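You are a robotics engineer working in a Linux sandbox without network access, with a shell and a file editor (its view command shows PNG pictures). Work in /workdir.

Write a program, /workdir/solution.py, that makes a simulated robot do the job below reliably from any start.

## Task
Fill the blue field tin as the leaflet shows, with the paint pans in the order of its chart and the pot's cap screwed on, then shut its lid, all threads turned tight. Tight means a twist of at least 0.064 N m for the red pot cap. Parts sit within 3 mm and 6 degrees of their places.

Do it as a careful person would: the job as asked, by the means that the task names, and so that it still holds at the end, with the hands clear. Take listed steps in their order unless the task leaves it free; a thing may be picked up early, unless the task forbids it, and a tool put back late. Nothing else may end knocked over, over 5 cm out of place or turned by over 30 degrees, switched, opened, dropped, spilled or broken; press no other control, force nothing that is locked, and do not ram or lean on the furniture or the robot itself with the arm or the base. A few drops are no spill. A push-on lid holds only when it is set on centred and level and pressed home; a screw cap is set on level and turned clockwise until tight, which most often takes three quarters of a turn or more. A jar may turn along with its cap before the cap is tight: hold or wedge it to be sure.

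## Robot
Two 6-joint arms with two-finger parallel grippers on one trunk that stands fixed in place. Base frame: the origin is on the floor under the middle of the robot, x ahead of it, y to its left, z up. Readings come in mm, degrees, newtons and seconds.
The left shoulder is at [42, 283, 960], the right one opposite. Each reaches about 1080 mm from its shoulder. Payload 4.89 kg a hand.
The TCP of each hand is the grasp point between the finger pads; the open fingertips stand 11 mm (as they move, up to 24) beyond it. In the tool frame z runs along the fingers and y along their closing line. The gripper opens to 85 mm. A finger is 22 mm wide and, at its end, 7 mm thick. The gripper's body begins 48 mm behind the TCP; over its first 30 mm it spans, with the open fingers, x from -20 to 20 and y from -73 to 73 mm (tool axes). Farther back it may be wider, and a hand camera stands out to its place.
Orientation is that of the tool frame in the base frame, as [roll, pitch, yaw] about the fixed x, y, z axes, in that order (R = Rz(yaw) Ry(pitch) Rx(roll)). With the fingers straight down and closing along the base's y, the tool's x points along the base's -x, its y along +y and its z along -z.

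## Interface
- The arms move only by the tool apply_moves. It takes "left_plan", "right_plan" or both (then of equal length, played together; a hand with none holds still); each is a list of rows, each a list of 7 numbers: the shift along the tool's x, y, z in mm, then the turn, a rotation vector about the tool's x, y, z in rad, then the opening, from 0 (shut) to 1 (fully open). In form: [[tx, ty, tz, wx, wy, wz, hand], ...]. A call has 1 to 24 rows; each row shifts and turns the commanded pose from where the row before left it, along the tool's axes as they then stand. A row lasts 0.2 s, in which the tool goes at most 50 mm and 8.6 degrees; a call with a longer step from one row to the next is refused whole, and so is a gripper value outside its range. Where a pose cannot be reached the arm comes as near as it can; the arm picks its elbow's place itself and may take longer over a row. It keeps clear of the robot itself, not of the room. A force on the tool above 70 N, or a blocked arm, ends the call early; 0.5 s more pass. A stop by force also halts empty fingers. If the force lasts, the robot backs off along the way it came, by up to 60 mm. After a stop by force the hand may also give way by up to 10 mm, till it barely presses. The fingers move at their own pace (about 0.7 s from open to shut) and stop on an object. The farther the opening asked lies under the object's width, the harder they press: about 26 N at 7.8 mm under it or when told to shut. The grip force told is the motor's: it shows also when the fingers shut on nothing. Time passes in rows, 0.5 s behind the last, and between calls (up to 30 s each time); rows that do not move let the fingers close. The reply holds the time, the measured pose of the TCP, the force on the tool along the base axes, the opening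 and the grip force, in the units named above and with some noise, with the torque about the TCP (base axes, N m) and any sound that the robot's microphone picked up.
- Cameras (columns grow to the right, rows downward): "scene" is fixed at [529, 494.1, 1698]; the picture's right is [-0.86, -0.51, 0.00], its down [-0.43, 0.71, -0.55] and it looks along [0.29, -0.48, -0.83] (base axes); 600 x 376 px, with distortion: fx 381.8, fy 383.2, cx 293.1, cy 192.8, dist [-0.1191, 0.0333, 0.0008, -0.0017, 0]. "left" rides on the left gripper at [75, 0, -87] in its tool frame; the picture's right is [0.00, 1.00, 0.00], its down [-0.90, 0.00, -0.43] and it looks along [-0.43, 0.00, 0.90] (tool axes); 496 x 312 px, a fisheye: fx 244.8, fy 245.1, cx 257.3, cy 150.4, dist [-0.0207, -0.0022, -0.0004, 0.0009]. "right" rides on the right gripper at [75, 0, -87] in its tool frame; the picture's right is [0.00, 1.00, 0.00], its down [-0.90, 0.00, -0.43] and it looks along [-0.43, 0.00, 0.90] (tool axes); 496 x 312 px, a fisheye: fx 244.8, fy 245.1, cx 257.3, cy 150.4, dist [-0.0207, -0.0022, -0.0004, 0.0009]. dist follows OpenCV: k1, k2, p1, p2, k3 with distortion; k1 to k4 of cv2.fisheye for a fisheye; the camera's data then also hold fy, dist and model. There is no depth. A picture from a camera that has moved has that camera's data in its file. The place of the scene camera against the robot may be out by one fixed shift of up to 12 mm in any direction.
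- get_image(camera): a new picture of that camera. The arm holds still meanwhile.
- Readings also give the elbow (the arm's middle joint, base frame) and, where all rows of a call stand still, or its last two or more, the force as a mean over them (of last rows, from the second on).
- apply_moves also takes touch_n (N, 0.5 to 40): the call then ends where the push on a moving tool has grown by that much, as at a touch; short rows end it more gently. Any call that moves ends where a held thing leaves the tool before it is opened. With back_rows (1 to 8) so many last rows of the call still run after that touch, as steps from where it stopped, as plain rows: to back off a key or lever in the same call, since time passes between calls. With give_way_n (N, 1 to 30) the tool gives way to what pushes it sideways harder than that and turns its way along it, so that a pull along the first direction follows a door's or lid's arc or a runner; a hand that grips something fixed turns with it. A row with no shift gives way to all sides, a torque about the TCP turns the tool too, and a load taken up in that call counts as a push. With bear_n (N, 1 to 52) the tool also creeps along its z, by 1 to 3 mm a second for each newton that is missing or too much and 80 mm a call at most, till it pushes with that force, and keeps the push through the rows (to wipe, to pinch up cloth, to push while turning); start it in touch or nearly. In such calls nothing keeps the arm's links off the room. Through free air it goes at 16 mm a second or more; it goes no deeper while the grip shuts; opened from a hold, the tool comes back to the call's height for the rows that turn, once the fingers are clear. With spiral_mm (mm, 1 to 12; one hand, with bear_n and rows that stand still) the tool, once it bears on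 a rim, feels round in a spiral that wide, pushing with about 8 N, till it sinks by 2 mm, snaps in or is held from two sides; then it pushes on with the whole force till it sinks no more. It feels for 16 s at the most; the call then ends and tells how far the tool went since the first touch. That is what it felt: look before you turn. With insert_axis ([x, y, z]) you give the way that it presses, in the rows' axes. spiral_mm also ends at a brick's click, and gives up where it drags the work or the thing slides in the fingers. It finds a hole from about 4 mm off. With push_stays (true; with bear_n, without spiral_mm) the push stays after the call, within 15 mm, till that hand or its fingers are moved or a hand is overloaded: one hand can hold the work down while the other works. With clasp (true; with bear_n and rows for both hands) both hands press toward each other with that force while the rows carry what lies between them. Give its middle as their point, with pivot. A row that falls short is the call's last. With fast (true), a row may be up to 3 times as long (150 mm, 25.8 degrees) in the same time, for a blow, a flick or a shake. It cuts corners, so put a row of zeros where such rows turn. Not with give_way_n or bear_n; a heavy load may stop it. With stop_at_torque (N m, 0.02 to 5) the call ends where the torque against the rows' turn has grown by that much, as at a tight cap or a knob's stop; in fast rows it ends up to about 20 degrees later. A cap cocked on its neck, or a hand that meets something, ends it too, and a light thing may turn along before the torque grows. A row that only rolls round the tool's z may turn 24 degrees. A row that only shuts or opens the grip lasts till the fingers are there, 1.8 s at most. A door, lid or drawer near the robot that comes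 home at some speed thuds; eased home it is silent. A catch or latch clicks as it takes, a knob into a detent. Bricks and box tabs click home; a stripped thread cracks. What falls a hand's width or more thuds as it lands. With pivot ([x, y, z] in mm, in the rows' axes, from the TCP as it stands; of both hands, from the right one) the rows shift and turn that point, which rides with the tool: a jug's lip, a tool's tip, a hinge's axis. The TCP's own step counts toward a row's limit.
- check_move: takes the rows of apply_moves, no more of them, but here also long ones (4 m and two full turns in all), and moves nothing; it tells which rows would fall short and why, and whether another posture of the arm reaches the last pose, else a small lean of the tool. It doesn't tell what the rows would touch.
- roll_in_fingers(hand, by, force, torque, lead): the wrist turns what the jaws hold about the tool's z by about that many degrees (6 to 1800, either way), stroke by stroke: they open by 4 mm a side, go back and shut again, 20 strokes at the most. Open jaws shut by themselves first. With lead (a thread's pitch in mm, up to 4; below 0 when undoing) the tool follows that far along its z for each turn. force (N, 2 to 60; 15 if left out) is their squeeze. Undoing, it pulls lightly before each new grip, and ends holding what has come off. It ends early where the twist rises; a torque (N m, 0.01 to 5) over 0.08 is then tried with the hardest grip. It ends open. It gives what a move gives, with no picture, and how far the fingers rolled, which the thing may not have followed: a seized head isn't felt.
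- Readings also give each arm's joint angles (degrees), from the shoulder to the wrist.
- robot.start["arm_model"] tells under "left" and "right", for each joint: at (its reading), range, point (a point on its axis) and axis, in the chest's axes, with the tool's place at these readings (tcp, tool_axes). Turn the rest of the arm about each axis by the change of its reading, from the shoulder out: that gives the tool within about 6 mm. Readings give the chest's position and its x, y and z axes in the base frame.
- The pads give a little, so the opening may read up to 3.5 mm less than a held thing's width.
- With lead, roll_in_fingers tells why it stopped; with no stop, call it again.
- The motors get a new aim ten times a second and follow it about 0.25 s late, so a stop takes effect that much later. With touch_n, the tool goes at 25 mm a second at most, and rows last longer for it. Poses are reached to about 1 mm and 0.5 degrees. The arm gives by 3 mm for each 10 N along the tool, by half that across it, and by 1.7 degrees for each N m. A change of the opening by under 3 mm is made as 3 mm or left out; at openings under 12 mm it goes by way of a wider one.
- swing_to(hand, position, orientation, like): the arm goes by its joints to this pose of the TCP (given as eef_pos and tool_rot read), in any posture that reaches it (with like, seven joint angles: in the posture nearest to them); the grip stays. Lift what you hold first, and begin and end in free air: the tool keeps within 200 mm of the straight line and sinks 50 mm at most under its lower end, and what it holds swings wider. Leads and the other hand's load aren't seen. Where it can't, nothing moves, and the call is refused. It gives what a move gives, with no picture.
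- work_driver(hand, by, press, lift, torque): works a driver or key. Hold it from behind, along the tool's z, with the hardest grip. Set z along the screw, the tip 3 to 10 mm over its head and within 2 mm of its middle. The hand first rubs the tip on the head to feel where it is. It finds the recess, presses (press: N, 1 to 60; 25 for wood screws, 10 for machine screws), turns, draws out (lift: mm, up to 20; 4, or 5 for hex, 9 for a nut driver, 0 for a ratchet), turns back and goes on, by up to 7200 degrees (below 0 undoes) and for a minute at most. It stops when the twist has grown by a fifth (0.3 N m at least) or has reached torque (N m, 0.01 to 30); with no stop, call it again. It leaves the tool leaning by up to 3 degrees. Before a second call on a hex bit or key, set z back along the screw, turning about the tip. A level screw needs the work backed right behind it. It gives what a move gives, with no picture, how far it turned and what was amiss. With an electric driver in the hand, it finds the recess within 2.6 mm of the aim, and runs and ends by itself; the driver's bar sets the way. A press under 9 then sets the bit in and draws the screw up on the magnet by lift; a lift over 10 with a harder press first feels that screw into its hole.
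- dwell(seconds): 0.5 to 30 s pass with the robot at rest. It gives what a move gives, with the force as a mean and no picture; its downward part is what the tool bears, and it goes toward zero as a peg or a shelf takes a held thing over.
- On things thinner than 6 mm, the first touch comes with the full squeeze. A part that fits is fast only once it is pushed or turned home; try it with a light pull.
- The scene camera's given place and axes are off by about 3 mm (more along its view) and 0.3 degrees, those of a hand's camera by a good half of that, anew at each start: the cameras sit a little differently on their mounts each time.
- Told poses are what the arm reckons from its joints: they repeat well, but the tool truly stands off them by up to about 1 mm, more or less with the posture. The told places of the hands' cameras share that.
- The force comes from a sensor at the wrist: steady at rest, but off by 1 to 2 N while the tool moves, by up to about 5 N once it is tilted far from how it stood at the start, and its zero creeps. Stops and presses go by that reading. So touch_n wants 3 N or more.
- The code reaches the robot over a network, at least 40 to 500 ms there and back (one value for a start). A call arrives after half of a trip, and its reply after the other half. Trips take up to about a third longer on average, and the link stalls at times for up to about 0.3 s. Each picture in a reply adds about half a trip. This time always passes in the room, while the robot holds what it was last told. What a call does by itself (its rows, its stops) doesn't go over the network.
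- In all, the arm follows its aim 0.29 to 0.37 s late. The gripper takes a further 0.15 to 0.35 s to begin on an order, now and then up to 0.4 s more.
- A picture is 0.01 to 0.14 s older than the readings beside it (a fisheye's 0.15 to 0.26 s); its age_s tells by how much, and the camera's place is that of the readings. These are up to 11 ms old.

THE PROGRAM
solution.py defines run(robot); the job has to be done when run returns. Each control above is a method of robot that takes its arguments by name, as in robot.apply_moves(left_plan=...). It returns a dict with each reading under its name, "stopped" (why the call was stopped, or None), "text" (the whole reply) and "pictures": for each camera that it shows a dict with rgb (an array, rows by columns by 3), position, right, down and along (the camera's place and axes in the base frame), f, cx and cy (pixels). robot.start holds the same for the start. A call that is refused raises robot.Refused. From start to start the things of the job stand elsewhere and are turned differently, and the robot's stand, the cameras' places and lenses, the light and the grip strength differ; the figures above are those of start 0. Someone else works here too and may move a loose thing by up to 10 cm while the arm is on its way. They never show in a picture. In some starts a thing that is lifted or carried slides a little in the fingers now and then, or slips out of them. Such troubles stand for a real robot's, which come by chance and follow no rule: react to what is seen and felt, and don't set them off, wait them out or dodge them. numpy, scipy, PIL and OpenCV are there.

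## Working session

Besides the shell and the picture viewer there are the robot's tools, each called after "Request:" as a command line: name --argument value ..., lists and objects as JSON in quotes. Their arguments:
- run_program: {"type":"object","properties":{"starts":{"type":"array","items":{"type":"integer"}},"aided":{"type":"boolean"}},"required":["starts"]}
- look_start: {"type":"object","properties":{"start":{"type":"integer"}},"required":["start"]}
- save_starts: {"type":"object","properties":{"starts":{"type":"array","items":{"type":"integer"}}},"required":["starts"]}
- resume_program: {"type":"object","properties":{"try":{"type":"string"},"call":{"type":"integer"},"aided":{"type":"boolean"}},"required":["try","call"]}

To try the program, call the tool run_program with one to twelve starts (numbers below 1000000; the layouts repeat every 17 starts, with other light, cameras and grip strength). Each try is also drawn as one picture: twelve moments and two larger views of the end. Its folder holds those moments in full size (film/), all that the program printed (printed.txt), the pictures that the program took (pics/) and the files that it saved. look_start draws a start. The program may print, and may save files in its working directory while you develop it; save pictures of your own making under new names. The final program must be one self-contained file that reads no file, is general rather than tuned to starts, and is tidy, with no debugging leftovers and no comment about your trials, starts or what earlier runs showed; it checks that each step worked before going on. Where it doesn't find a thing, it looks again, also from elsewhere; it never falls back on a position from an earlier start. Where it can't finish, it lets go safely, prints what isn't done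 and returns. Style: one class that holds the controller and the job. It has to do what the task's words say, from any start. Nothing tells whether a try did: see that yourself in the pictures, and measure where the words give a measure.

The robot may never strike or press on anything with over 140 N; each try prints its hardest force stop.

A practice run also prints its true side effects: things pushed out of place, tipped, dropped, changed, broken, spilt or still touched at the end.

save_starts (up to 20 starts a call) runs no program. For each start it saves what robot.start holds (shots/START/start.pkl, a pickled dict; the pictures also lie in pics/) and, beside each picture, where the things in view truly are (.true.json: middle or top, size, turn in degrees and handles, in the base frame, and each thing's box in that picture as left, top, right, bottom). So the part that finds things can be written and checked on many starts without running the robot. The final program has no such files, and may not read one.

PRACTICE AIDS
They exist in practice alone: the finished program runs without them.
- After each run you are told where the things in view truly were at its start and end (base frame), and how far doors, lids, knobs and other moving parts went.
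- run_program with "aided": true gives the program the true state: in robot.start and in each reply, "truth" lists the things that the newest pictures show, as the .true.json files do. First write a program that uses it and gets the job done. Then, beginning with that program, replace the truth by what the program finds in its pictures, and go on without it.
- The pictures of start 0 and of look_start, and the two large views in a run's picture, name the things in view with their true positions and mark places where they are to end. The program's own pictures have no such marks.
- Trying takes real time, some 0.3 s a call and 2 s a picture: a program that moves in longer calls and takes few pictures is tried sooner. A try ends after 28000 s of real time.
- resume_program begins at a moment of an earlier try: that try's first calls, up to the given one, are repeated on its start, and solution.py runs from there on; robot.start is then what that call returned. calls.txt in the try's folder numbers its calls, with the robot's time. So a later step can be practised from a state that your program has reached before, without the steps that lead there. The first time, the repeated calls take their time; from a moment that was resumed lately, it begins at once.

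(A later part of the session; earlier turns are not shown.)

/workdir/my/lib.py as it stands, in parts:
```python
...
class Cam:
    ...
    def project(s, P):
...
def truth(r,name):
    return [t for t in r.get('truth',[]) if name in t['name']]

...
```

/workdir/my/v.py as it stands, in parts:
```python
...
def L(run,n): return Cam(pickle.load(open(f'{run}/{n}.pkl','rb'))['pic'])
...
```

View /workdir/my/a.png

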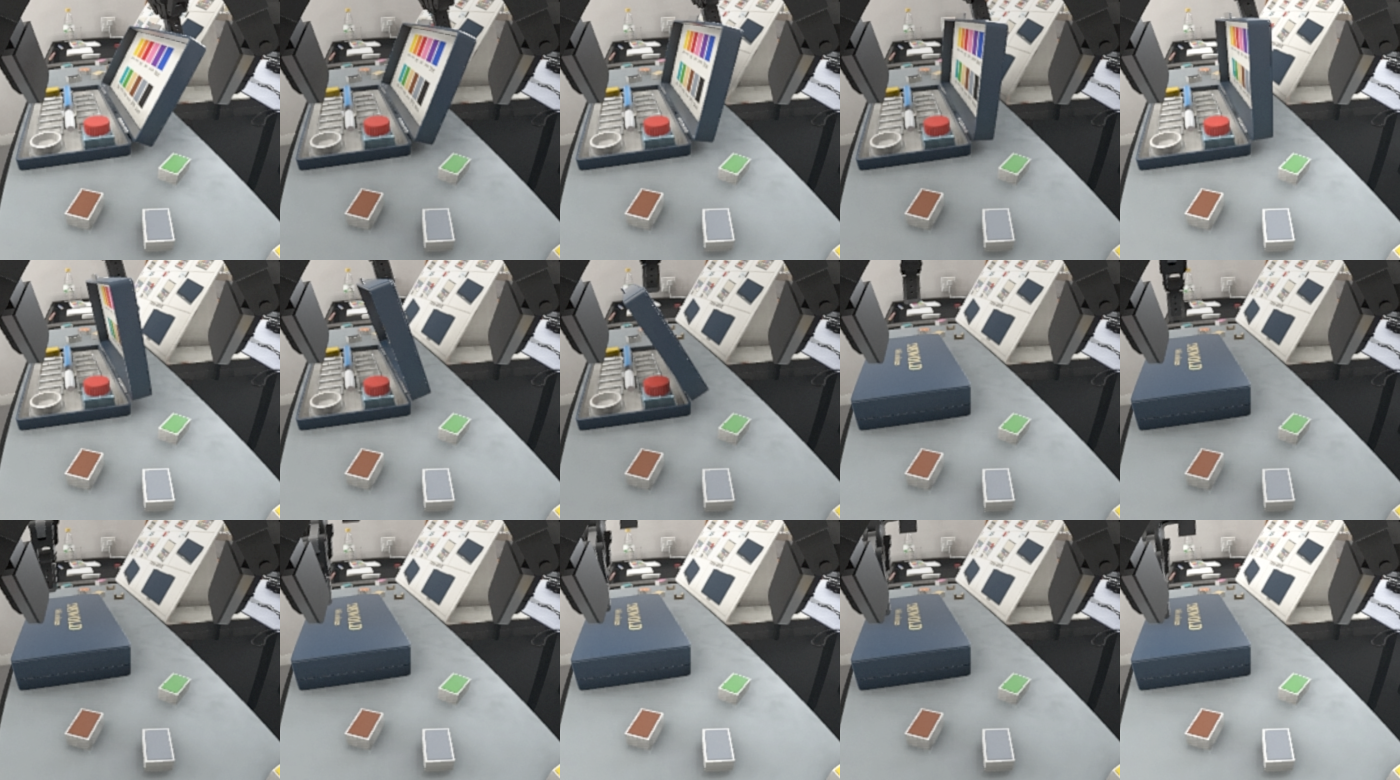

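```bash
cd /workdir; ls; ls my runs; cat my/lib.py; cat my/v.py; cat my/tr.py
```

```text
my
pics
runs
shots
solution.py
start0
my:
a.png
b.png
explore1.py
explore2.py
explore3.py
explore4.py
explore5.py
explore6.py
leaf.py
lib.py
m0.png
m1.png
mont.py
s0.png
top0.png
tr.py
v.py

runs:
002_start2
003_start0
004_start14
005_start14
006_start14
007_start0
007_start16
007_start7
008_start14
009_start14
010_start14
011_start14
import numpy as np, cv2, pickle, time
from scipy.spatial.transform import Rotation as Rot

def rpy(a): return Rot.from_euler('xyz', a, degrees=True).as_matrix()
def Rz(d): return Rot.from_euler('z', d, degrees=True).as_matrix()
def Ry(d): return Rot.from_euler('y', d, degrees=True).as_matrix()
def Rx(d): return Rot.from_euler('x', d, degrees=True).as_matrix()
DOWN = rpy([180,0,180])

class Cam:
    def __init__(s, p):
        s.rgb=np.asarray(p['rgb']); s.pos=np.array(p['position'],float)
        s.R=np.array([p['right'],p['down'],p['along']],float)
        u,_,vt=np.linalg.svd(s.R); s.R=u@vt
        s.K=np.array([[p['f'],0,p['cx']],[0,p.get('fy',p['f']),p['cy']],[0,0,1.]])
        s.D=np.array(p['dist'],float); s.fish=p['model']=='fisheye'
    def project(s, P):
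        P=np.asarray(P,float); sh=P.shape[:-1]
        c=(P.reshape(-1,3)-s.pos)@s.R.T
        if s.fish:
            r=np.hypot(c[:,0],c[:,1])+1e-9; t=np.arctan2(r,c[:,2]); t2=t*t
            td=t*(1+t2*(s.D[0]+t2*(s.D[1]+t2*(s.D[2]+t2*s.D[3]))))
            x=c[:,0]/r*td; y=c[:,1]/r*td
        else:
            a=c[:,0]/c[:,2]; b=c[:,1]/c[:,2]; r2=a*a+b*b; k1,k2,p1,p2,k3=s.D
            g=1+r2*(k1+r2*(k2+r2*k3))
            x=a*g+2*p1*a*b+p2*(r2+2*a*a); y=b*g+p1*(r2+2*b*b)+2*p2*a*b
        return np.stack([s.K[0,0]*x+s.K[0,2], s.K[1,1]*y+s.K[1,2]],-1).reshape(sh+(2,))
    def rays(s, uv):
        uv=np.asarray(uv,float).reshape(-1,1,2)
        if s.fish:
            x=(uv[:,0,0]-s.K[0,2])/s.K[0,0]; y=(uv[:,0,1]-s.K[1,2])/s.K[1,1]
            td=np.hypot(x,y)+1e-12; t=td.copy()
            for _ in range(8):
                t2=t*t; t=td/(1+t2*(s.D[0]+t2*(s.D[1]+t2*(s.D[2]+t2*s.D[3]))))
            d=np.stack([x/td*np.sin(t),y/td*np.sin(t),np.cos(t)],-1)
        else:
            n=cv2.undistortPoints(uv,s.K,s.D)[:,0]; d=np.c_[n,np.ones(len(n))]; d/=np.linalg.norm(d,axis=1)[:,None]
        return d@s.R
    def on_z(s, uv, z):
        d=s.rays(uv); return s.pos+d*((z-s.pos[2])/d[:,2])[:,None]
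    def plane(s, o, u, v, w, h, res):
        """image of the plane o+u*i*res+v*j*res"""
        i,j=np.meshgrid(np.arange(int(w/res)),np.arange(int(h/res)))
        P=np.asarray(o,float)+i[...,None]*res*np.asarray(u,float)+j[...,None]*res*np.asarray(v,float)
        m=s.project(P).astype(np.float32)
        return cv2.remap(s.rgb,m[...,0],m[...,1],cv2.INTER_CUBIC)
    def top(s, cx, cy, z, w, h, res):
        return s.plane([cx+h/2,cy+w/2,z],[0,-1,0],[-1,0,0],w,h,res)

class Arm:
    def __init__(s, robot):
        s.r=robot; s.last=robot.start; s.n=0
        s.pose={h:(np.array(s.last[h+'_eef_pos']),rpy(s.last[h+'_tool_rot'])) for h in('left','right')}
        s.grip={'left':1.,'right':1.}
    def meas(s,h): return np.array(s.last[h+'_eef_pos']),rpy(s.last[h+'_tool_rot'])
    def rows(s,h,p,R,grip=None,step=45,ang=8,n=None):
        p0,R0=s.pose[h]; p=np.array(p,float)
        rv=Rot.from_matrix(R0.T@R).as_rotvec()
        if n is None: n=max(1,int(np.ceil(max(np.linalg.norm(p-p0)/step,np.degrees(np.linalg.norm(rv))/ang))))
        if grip is not None: s.grip[h]=grip
        out=[];Rk=R0
        for k in range(n):
            out.append([*(Rk.T@(p-p0)/n),*(rv/n),s.grip[h]]); Rk=Rk@Rot.from_rotvec(rv/n).as_matrix()
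        s.pose[h]=(p,R)
        return [[float(v) for v in r] for r in out]
    def go(s,h,p,R,grip=None,step=45,ang=8,n=None,**kw):
        rows=s.rows(h,p,R,grip,step,ang,n)
        for k in range(0,len(rows),24):
            s.last=s.r.apply_moves(**{h+'_plan':rows[k:k+24]},**kw)
        if s.last['stopped'] or 'out of reach' in s.last['text']:
            s.pose[h]=s.meas(h)
        return s.last
    def fine(s,h,p,R,n=3,tol=0.15,pr=False):
        for k in range(n):
            pm,Rm=s.meas(h); e=np.asarray(p,float)-pm; rv=Rot.from_matrix(R@Rm.T).as_rotvec()
            if pr: print('   err',e.round(2),np.degrees(rv).round(2))
            if np.abs(e).max()<tol and np.degrees(np.abs(rv)).max()<0.2: break
            p0,R0=s.pose[h]; s.go(h,p0+e,Rot.from_rotvec(rv).as_matrix()@R0)
    def shot(s,c,name=None):
        r=s.r.get_image(camera=c); p=r['pictures'][c]
        if name: pickle.dump({'pic':p,**{k:v for k,v in r.items() if k!='pictures'}},open(name+'.pkl','wb'))
        return Cam(p)
CAMP=np.array([75.,0,-87]); 
def tool_for_cam(cpos,R): return np.asarray(cpos,float)-R@CAMP

def brief(r,h):
    extra=[l for l in r['text'].split('\n') if not any(l.startswith(k) for k in('clock','left_','right_','chest','left joints allow','right joints allow'))]
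    return f"t={r['clock']} p={r[h+'_eef_pos']} rot={r[h+'_tool_rot']} F={r[h+'_contact_force']} T={r[h+'_ft_torque']} w={r[h+'_grip_width']} gf={r[h+'_grasp_force']} {[e[:150] for e in extra]}"
def truth(r,name):
    return [t for t in r.get('truth',[]) if name in t['name']]

def tip(w): return np.sqrt(57.15**2-((w-10)/2)**2)-32.7

def stretch(h,p,R):
    sg=1 if h=='left' else -1
    z=R[:,2]; W=np.asarray(p,float)-242*z-np.array([60,420*sg,960.])
    r=np.hypot(W[0],W[1]); a=np.arctan2(W[1],W[0])+sg*np.arcsin(133.9/r)
    n=np.array([-np.sin(a),np.cos(a),0]); ax=np.cross(z,n); ax/=np.linalg.norm(ax)
    V=W-99.7*ax; V-=n*(V@n)
    return np.linalg.norm(V)

class Exp(Arm):
    def snap(a,h,name,cam=None):
        r=a.r.get_image(camera=cam or h)
        pickle.dump({'pic':r['pictures'][cam or h],'pose':a.meas(h),'w':a.last[h+'_grip_width'],'h':h,'truth':r.get('truth')},open(name+'.pkl','wb'))
        return r
    def tr(a,h,name,key):
        r=a.snap(h,name); t=truth(r,key); print(name,[(x['centre'],x['size'],x['yaw'],x['tilt'],x['foot_top_z']) for x in t]); return t[0] if t else None
    def jaw(a,h,w):
        a.go(h,*a.pose[h],grip=w/85,n=1); print('jaw',w,brief(a.last,h))
    def down(a,h,d,f=4,step=1.5):
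        q,R=a.pose[h]; a.go(h,q+[0,0,-d],R,step=step,touch_n=f); print('down',brief(a.last,h))
    def up(a,h,d,step=10):
        q,R=a.pose[h]; a.go(h,q+[0,0,d],R,step=step)
import sys; sys.path.insert(0,'my')
from lib import *
def L(run,n): return Cam(pickle.load(open(f'{run}/{n}.pkl','rb'))['pic'])
def grid(im,cx,cy,w,h,res,step=10,ox=0,oy=0):
    im=np.ascontiguousarray(im[:,:,::-1])
    for y in np.arange(-300,301,step):
        u=int(round((cy+w/2-(oy+y))/res))
        if 0<=u<im.shape[1]:
            cv2.line(im,(u,0),(u,8),(0,255,255),1); cv2.putText(im,str(y),(u-10,20),0,0.35,(0,255,255),1)
            for x in np.arange(-300,301,step):
                v=int(round((cx+h/2-(ox+x))/res))
                if 0<=v<im.shape[0]: im[max(v-1,0):v+1,max(u-1,0):u+1]=(0,0,255)
    for x in np.arange(-300,301,step):
        v=int(round((cx+h/2-(ox+x))/res))
        if 0<=v<im.shape[0]:
            cv2.line(im,(0,v),(8,v),(0,255,255),1); cv2.putText(im,str(x),(10,v+4),0,0.35,(0,255,255),1)
    return im
import json,sys
for s in map(int,sys.argv[1:]):
    T={}
    for c in ['scene','left','right']:
        for t in json.load(open(f'shots/{s}/pics/000_{c}.true.json'))['things']:
            T[t['name']]=t
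    print('== start',s)
    for n,t in T.items():
        print('  %-22s'%n, t.get('centre'), t['size'], 'yaw',t['yaw'],'tilt',t['tilt'], t['foot_top_z'], {k:v for k,v in t.items() if k not in ('name','centre','size','yaw','tilt','foot_top_z','box')} or '')
```

```bash
cd /workdir; cat my/explore3.py; ls runs/007_start0 | head -80; cat shots/0/*.true.json 2>/dev/null | head -60; ls shots/0 shots/0/pics
```

```text
import json
def run(robot):
    a=Arm(robot)
    T={}
    def upd(r):
        for t in r.get('truth',[]): T.setdefault(t['name'],t)
    upd(robot.start)
    def shot(h,name):
        r=robot.get_image(camera=h); upd(r)
        pickle.dump({'pic':r['pictures'][h],'pose':a.meas(h),'w':a.last[h+'_grip_width'],'h':h},open(name+'.pkl','wb'))
    park={'left':[480,480,1020],'right':[480,-480,1020]}
    a.go('right',park['right'],DOWN)
    a.go('left',[640,60,1080],DOWN); shot('left','find')
    tin=np.array(T['blue field tin']['centre'],float); tin[2]=0
    if T['blue field tin']['yaw']>0: tin=np.array([788,-5,0.])
    for h,sg in(('left',1),('right',-1)):
        a.go(h,tin+[50,sg*285,1010],DOWN,grip=1); shot(h,h+'_survey')
        y=sg*max(0,min(60,-sg*tin[1]))
        a.go(h,tin+[0,y,930],DOWN)
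        a.go(h,tin+[10,y,860],DOWN); shot(h,h+'_tin0')
        a.go(h,tin+[-15,y,860],DOWN,grip=36/85)
        a.go(h,tin+[-15,y+30,860],Rz(80)@DOWN); shot(h,h+'_tin1')
        a.go(h,tin+[-15,y,860],DOWN)
        a.go(h,tin+[-15,y-30,860],Rz(-80)@DOWN); shot(h,h+'_tin2')
        a.go(h,tin+[-15,y,860],DOWN,grip=60/85)
        a.go(h,tin+[-15,sg*220,860],DOWN)
        for n,t in list(T.items()):
            c=np.array(t['centre'],float)
            if 'tin' in n or (c[1]-tin[1])*sg<0: continue
            nm=n.replace(' paint pan','').split()[-1]
            yaw=(t['yaw']+45)%90-45
            for k,yw in enumerate([yaw]+([yaw-np.sign(yaw)*60] if t['tilt'] or 'pan' not in n else [])):
                R=Rz(yw)@DOWN; p=c+[0,0,65]
                if abs(c[1]-tin[1])<215 and c[0]-tin[0]>20: p[1]=tin[1]+sg*215; R=DOWN
                while stretch(h,p,R)>808: p[0]-=5
                a.go(h,p,R); shot(h,f'obj_{nm}_{k}')
        a.go(h,tin+[0,sg*280,900],DOWN)
        a.go(h,park[h],DOWN)
    json.dump({'tin':list(tin),'T':T},open('truth.json','w'))
calls.txt
film
film.png
find.pkl
left_survey.pkl
left_tin0.pkl
left_tin1.pkl
left_tin2.pkl
obj_beige_0.pkl
obj_black_0.pkl
obj_blue_0.pkl
obj_brown_0.pkl
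obj_brown_1.pkl
obj_dish_0.pkl
obj_dish_1.pkl
obj_green_0.pkl
obj_grey_0.pkl
obj_orange_0.pkl
obj_orange_1.pkl
obj_pink_0.pkl
obj_pot_0.pkl
obj_pot_1.pkl
obj_purple_0.pkl
obj_red_0.pkl
obj_sponge_0.pkl
obj_sponge_1.pkl
obj_teal_0.pkl
obj_yellow_0.pkl
pics
printed.txt
right_survey.pkl
right_tin0.pkl
right_tin1.pkl
right_tin2.pkl
solution.py
truth.json
shots/0:
pics
start.pkl

shots/0/pics:
000_left.json
000_left.png
000_left.true.json
000_right.json
000_right.png
000_right.true.json
000_scene.json
000_scene.png
000_scene.true.json
```

```bash
cd /workdir; python my/tr.py 0 1 2 3 4 5 6 7 8 9 10 11 12 13 14 15 16 | cut -c1-130 | awk '/==/{print;next} /tin/{print;next} {split($0,a,"tilt "); split(a[2],b," "); if (b[1]!=0) print}'
```

```text
== start 0
  blue field tin         [788.0, -55.0, 769.0] [232.0, 125.0, 22.0] yaw -90.0 tilt 0 [758.0, 780.0] 
  orange paint pan       [821.0, 325.0, 760.0] [19.0, 30.0, 13.0] yaw -84.0 tilt 33 [749.0, 770.0] 
  brown paint pan        [771.0, -439.0, 759.0] [19.0, 30.0, 13.0] yaw -98.0 tilt 90 [750.0, 769.0] 
  small wiping sponge    [732.0, 328.0, 763.0] [22.0, 32.0, 16.0] yaw 30.0 tilt 16 [749.0, 776.0] 
== start 1
  blue field tin         [788.0, -5.0, 769.0] [232.0, 125.0, 22.0] yaw -90.0 tilt 0 [758.0, 780.0] 
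== start 2
  blue field tin         [738.0, -55.0, 769.0] [232.0, 125.0, 22.0] yaw -90.0 tilt 0 [758.0, 780.0] 
== start 3
  blue field tin         [788.0, 45.0, 769.0] [232.0, 125.0, 22.0] yaw -90.0 tilt 0 [758.0, 780.0] 
  little mixing dish     [741.0, 431.0, 761.0] [36.0, 36.0, 14.0] yaw 40.0 tilt 15 [748.0, 774.0] 
  blue water brush       [902.0, 285.0, 769.0] [11.0, 11.0, 170.0] yaw 180.0 tilt 90 [764.0, 775.0] 
== start 4
  blue field tin         [738.0, -55.0, 769.0] [232.0, 125.0, 22.0] yaw -90.0 tilt 0 [758.0, 780.0] 
  yellow paint pan       [783.0, -436.0, 760.0] [19.0, 30.0, 13.0] yaw 71.0 tilt 39 [749.0, 771.0] 
== start 5
  blue field tin         [788.0, 95.0, 769.0] [232.0, 125.0, 22.0] yaw -90.0 tilt 0 [758.0, 780.0] 
== start 6
  blue field tin         [738.0, 45.0, 769.0] [232.0, 125.0, 22.0] yaw -90.0 tilt 0 [758.0, 780.0] 
  square water pot       [677.0, -342.0, 766.0] [32.0, 32.0, 24.0] yaw 141.0 tilt 13 [750.0, 783.0] 
  blue water brush       [852.0, 285.0, 769.0] [11.0, 11.0, 170.0] yaw 180.0 tilt 90 [764.0, 775.0] 
== start 7
  blue field tin         [788.0, -105.0, 769.0] [232.0, 125.0, 22.0] yaw -90.0 tilt 0 [758.0, 780.0] 
  grey paint pan         [863.0, -489.0, 760.0] [19.0, 30.0, 13.0] yaw 7.0 tilt 18 [750.0, 771.0] 
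== start 8
  blue field tin         [688.0, -5.0, 769.0] [232.0, 125.0, 22.0] yaw -90.0 tilt 0 [758.0, 780.0] 
  blue paint pan         [848.0, -139.0, 761.0] [19.0, 30.0, 13.0] yaw 153.0 tilt 23 [749.0, 773.0] 
  black paint pan        [672.0, 379.0, 760.0] [19.0, 30.0, 13.0] yaw -67.0 tilt 31 [749.0, 770.0] 
  little mixing dish     [804.0, 373.0, 762.0] [36.0, 36.0, 14.0] yaw 3.0 tilt 21 [749.0, 776.0] 
== start 9
  blue field tin         [738.0, -105.0, 769.0] [232.0, 125.0, 22.0] yaw -90.0 tilt 0 [758.0, 780.0] 
== start 10
  blue field tin         [738.0, -105.0, 769.0] [232.0, 125.0, 22.0] yaw -90.0 tilt 0 [758.0, 780.0] 
  square water pot       [785.0, -489.0, 767.0] [32.0, 32.0, 24.0] yaw -128.0 tilt 14 [750.0, 784.0] 
== start 11
  blue field tin         [863.0, -15.0, 769.0] [232.0, 125.0, 22.0] yaw 89.0 tilt 0 [758.0, 780.0] 
== start 12
  blue field tin         [788.0, 95.0, 769.0] [232.0, 125.0, 22.0] yaw -90.0 tilt 0 [758.0, 780.0] 
== start 13
  blue field tin         [688.0, -55.0, 769.0] [232.0, 125.0, 22.0] yaw -90.0 tilt 0 [758.0, 780.0] 
== start 14
  blue field tin         [638.0, -5.0, 769.0] [232.0, 125.0, 22.0] yaw -90.0 tilt 0 [758.0, 780.0] 
  blue paint pan         [692.0, -390.0, 760.0] [19.0, 30.0, 13.0] yaw -147.0 tilt 15 [750.0, 771.0] 
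== start 15
  blue field tin         [788.0, 45.0, 769.0] [232.0, 125.0, 22.0] yaw -90.0 tilt 0 [758.0, 780.0] 
  purple paint pan       [749.0, 428.0, 761.0] [19.0, 30.0, 13.0] yaw 49.0 tilt 17 [750.0, 772.0] 
== start 16
  blue field tin         [688.0, -105.0, 769.0] [232.0, 125.0, 22.0] yaw -90.0 tilt 0 [758.0, 780.0] 
  red paint pan          [625.0, -483.0, 760.0] [19.0, 30.0, 13.0] yaw 93.0 tilt 38 [749.0, 771.0] 
  blue paint pan         [801.0, -489.0, 761.0] [19.0, 30.0, 13.0] yaw -149.0 tilt 16 [750.0, 772.0] 
  teal paint pan         [807.0, 274.0, 760.0] [19.0, 30.0, 13.0] yaw 87.0 tilt 35 [749.0, 771.0] 
  small wiping sponge    [646.0, 282.0, 762.0] [22.0, 32.0, 16.0] yaw -50.0 tilt 28 [749.0, 774.0] 
```

View /workdir/start0/pics/000_scene.png

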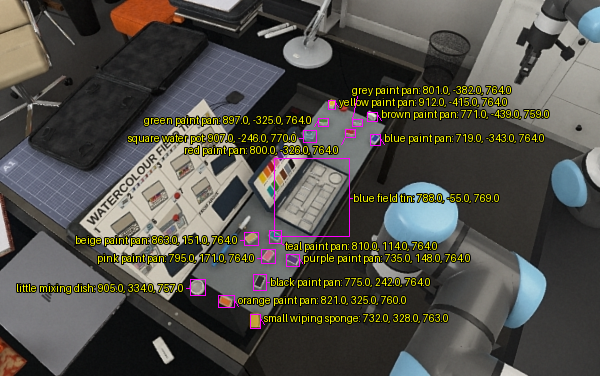

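```bash
cd /workdir; cat > my/m1.py <<'E'
import sys; sys.path.insert(0,'my')
from v import *
run=sys.argv[1]; names=sys.argv[2:]
ims=[L(run,n).rgb[:,:,::-1] for n in names]
while len(ims)%3: ims.append(np.zeros_like(ims[0]))
cv2.imwrite('my/a.png',np.vstack([np.hstack(ims[i:i+3]) for i in range(0,len(ims),3)]))
E
python my/m1.py runs/007_start0 find left_survey right_survey left_tin0 left_tin1 right_tin2 obj_orange_0 obj_brown_0 obj_pot_0
```

```text
(no output)
```

View /workdir/my/a.png

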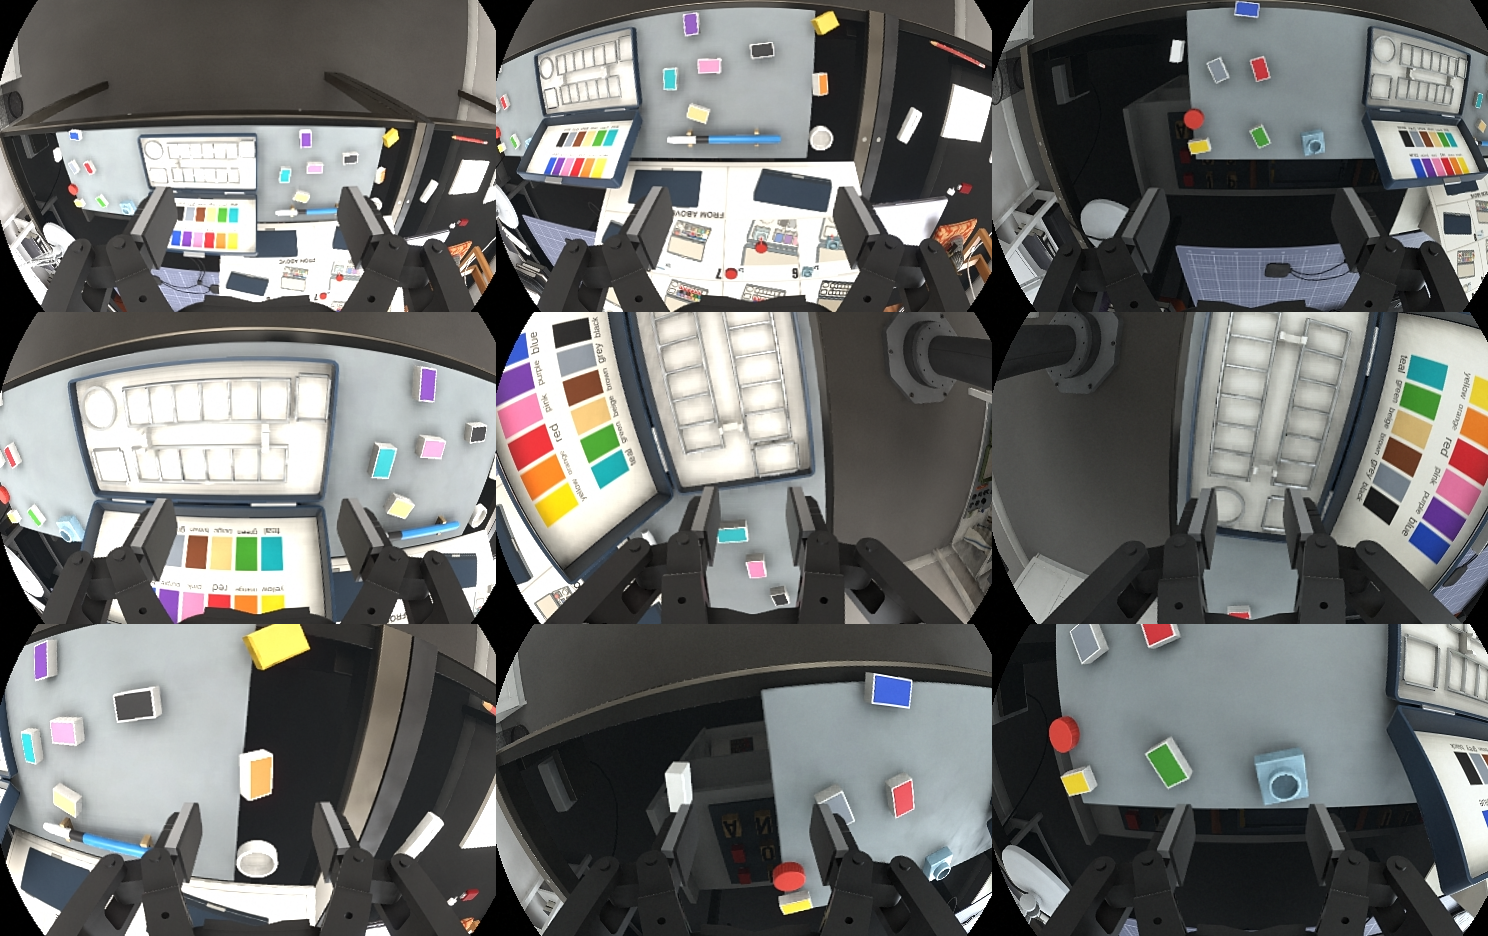

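```bash
cd /workdir; ls runs/008_start14 runs/010_start14 runs/009_start14 | tr '\n' ' '; ls runs/008_start14/pics | head; cat runs/008_start14/pics/$(ls runs/008_start14/pics | grep json | head -1); python - <<'E'
import pickle
s=pickle.load(open('shots/0/start.pkl','rb'))
print(s['arm_model']['left'])
print(s['text'][:1500])
E
cat > my/m2.py <<'E'
import sys; sys.path.insert(0,'my')
from v import *
import json
out=[]
for run in ['runs/007_start0','runs/007_start7','runs/007_start16']:
    T=json.load(open(run+'/truth.json'))['T']
    row=[]
    for nm in ['sponge','dish','pot','grey','beige','black']:
        t=[v for k,v in T.items() if nm in k][0]
        c=L(run,f'obj_{nm}_0'); u=c.project(np.array(t['centre'],float)).round().astype(int)
        im=np.pad(c.rgb,((50,50),(50,50),(0,0)))[u[1]+10:u[1]+90,u[0]+10:u[0]+90]
        row.append(cv2.resize(im[:,:,::-1],None,fx=3.5,fy=3.5,interpolation=cv2.INTER_CUBIC))
    out.append(np.hstack(row))
cv2.imwrite('my/a.png',np.vstack(out))
E
python my/m2.py
```

```text
runs/008_start14: calls.txt cap_a.pkl dish_b.pkl dish_c.pkl dish_d.pkl dish_e.pkl dish_f.pkl dish_g.pkl film film.png pics pot_a.pkl pot_b.pkl pot_c.pkl pot_d.pkl pot_e.pkl pot_f.pkl pot_g.pkl printed.txt side0.pkl side1.pkl side2.pkl solution.py sponge_b.pkl sponge_c.pkl sponge_d.pkl sponge_e.pkl sponge_f.pkl sponge_g.pkl  runs/009_start14: calls.txt cap_b.pkl cap_c.pkl cap_d.pkl cap_e.pkl film film.png pics printed.txt screw0.pkl screw1.pkl screw2.pkl screw3.pkl solution.py  runs/010_start14: brush_a.pkl brush_b.pkl brush_c.pkl brush_d.pkl brush_e.pkl brush_f.pkl brush_g.pkl calls.txt capped.pkl film film.png lid0.pkl lid1.pkl pics printed.txt screw0.pkl screw1.pkl solution.py 000_left.json
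000_left.png
000_right.json
000_right.png
000_scene.json
000_scene.png
005_left.json
005_left.png
007_left.json
007_left.png
{"position": [618.7, 413.3, 1154.3], "right": [-0.0006, 1.0, -0.0014], "down": [0.9023, 0.0012, 0.4312], "along": [0.4312, -0.0011, -0.9023], "f": 244.8, "cx": 257.3, "cy": 150.4, "fy": 245.1, "dist": [-0.0207, -0.0022, -0.0004, 0.0009], "model": "fisheye", "age_s": 0.225}{'at': [7.42, -0.29, 0.0, 106.35, 105.97, 90.04, 7.31], 'range': [[-170.0, 170.0], [-95.0, 112.0], [0.0, 0.0], [2.0, 164.0], [-66.0, 273.0], [-170.0, 170.0], [-175.0, 175.0]], 'point': [[60.0, 420.0, 0.0], [42.2, 283.2, 0.0], [42.2, 283.2, 0.0], [56.9, 413.3, 425.0], [430.5, 364.7, 316.6], [414.1, 238.8, 316.6], [513.1, 225.9, 216.4]], 'axis': [[0.0, 0.0, -1.0], [0.1291, 0.9916, 0.0], [0.0, 0.0, 0.0], [0.1291, 0.9916, 0.0], [-0.1291, -0.9916, 0.0], [0.9916, -0.1291, -0.0014], [0.0014, -0.0008, 1.0]], 'slides': [False, False, False, False, False, False, False], 'tcp': [512.9, 226.0, 74.4], 'tool_axes': [[-1.0, 0.0019, 0.0014], [0.0019, 1.0, 0.0008], [-0.0014, 0.0008, -1.0]]}
clock: 0.0
left_eef_pos: [512.8, 225.9, 1034.3]
left_tool_rot: [180.0, -0.1, 179.9]
left_contact_force: [0.0, 0.0, 0.0]
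left_ft_torque: [0.0, 0.0, 0.0]
left_grip_width: 85.2
left_grasp_force: 0.0
left_joint angles: [7.4, -0.3, 0.0, 106.3, 106.0, 90.0, 7.3]
left_elbow: [56.9, 413.2, 1385.0]
right_eef_pos: [400.6, -603.0, 1002.9]
right_tool_rot: [-179.9, 0.0, -180.0]
right_contact_force: [0.0, 0.0, 0.0]
right_ft_torque: [0.0, 0.0, 0.0]
right_grip_width: 85.2
right_grasp_force: 0.0
right_joint angles: [-48.5, -14.8, 0.0, 123.5, 108.8, 90.0, -48.5]
right_elbow: [-7.0, -334.1, 1370.9]
chest position: [0.0, 0.1, 959.9]
chest axes: [[1.0, -0.0002, 0.0], [0.0002, 1.0, 0.0], [0.0, 0.0, 1.0]]
```

View /workdir/my/a.png

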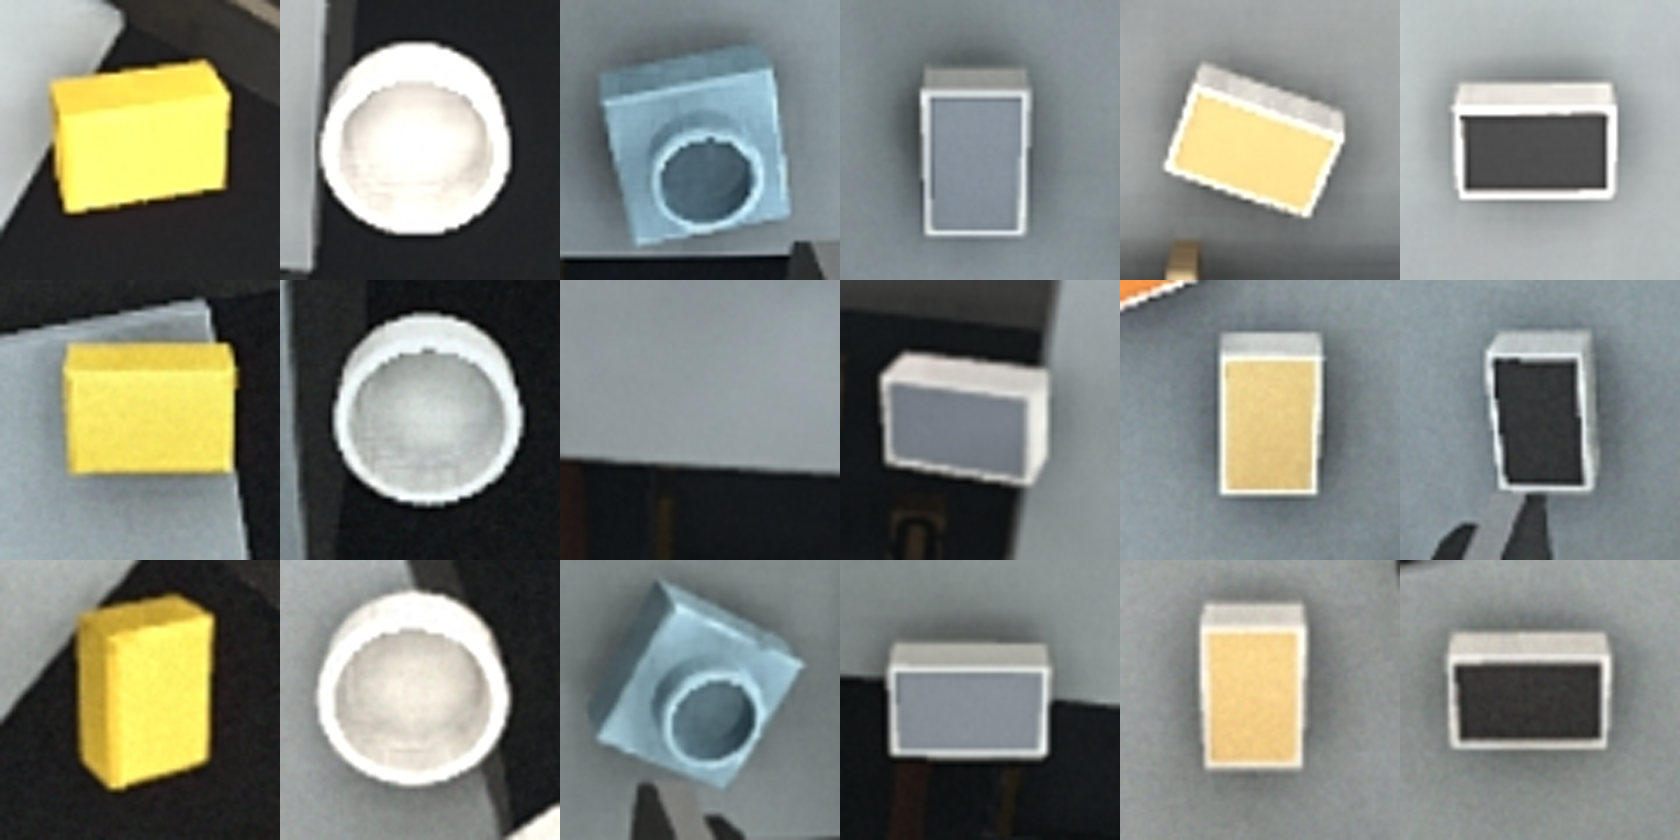

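```bash
cd /workdir; python - <<'E'
import sys; sys.path.insert(0,'my')
from v import *
a=L('runs/007_start7','left_tin0').rgb[20:220,:400,::-1]
b=L('runs/007_start16','right_tin2').rgb[:230,120:496,::-1]
c=L('runs/006_start14','black_f').rgb[:230,60:436,::-1]
a=cv2.resize(a,None,fx=3.76,fy=3.76,interpolation=cv2.INTER_CUBIC)
bc=cv2.resize(np.hstack([b,c]),None,fx=2,fy=2,interpolation=cv2.INTER_CUBIC)
cv2.imwrite('my/a.png',np.vstack([a,bc]))
E
```

```text
(no output)
```

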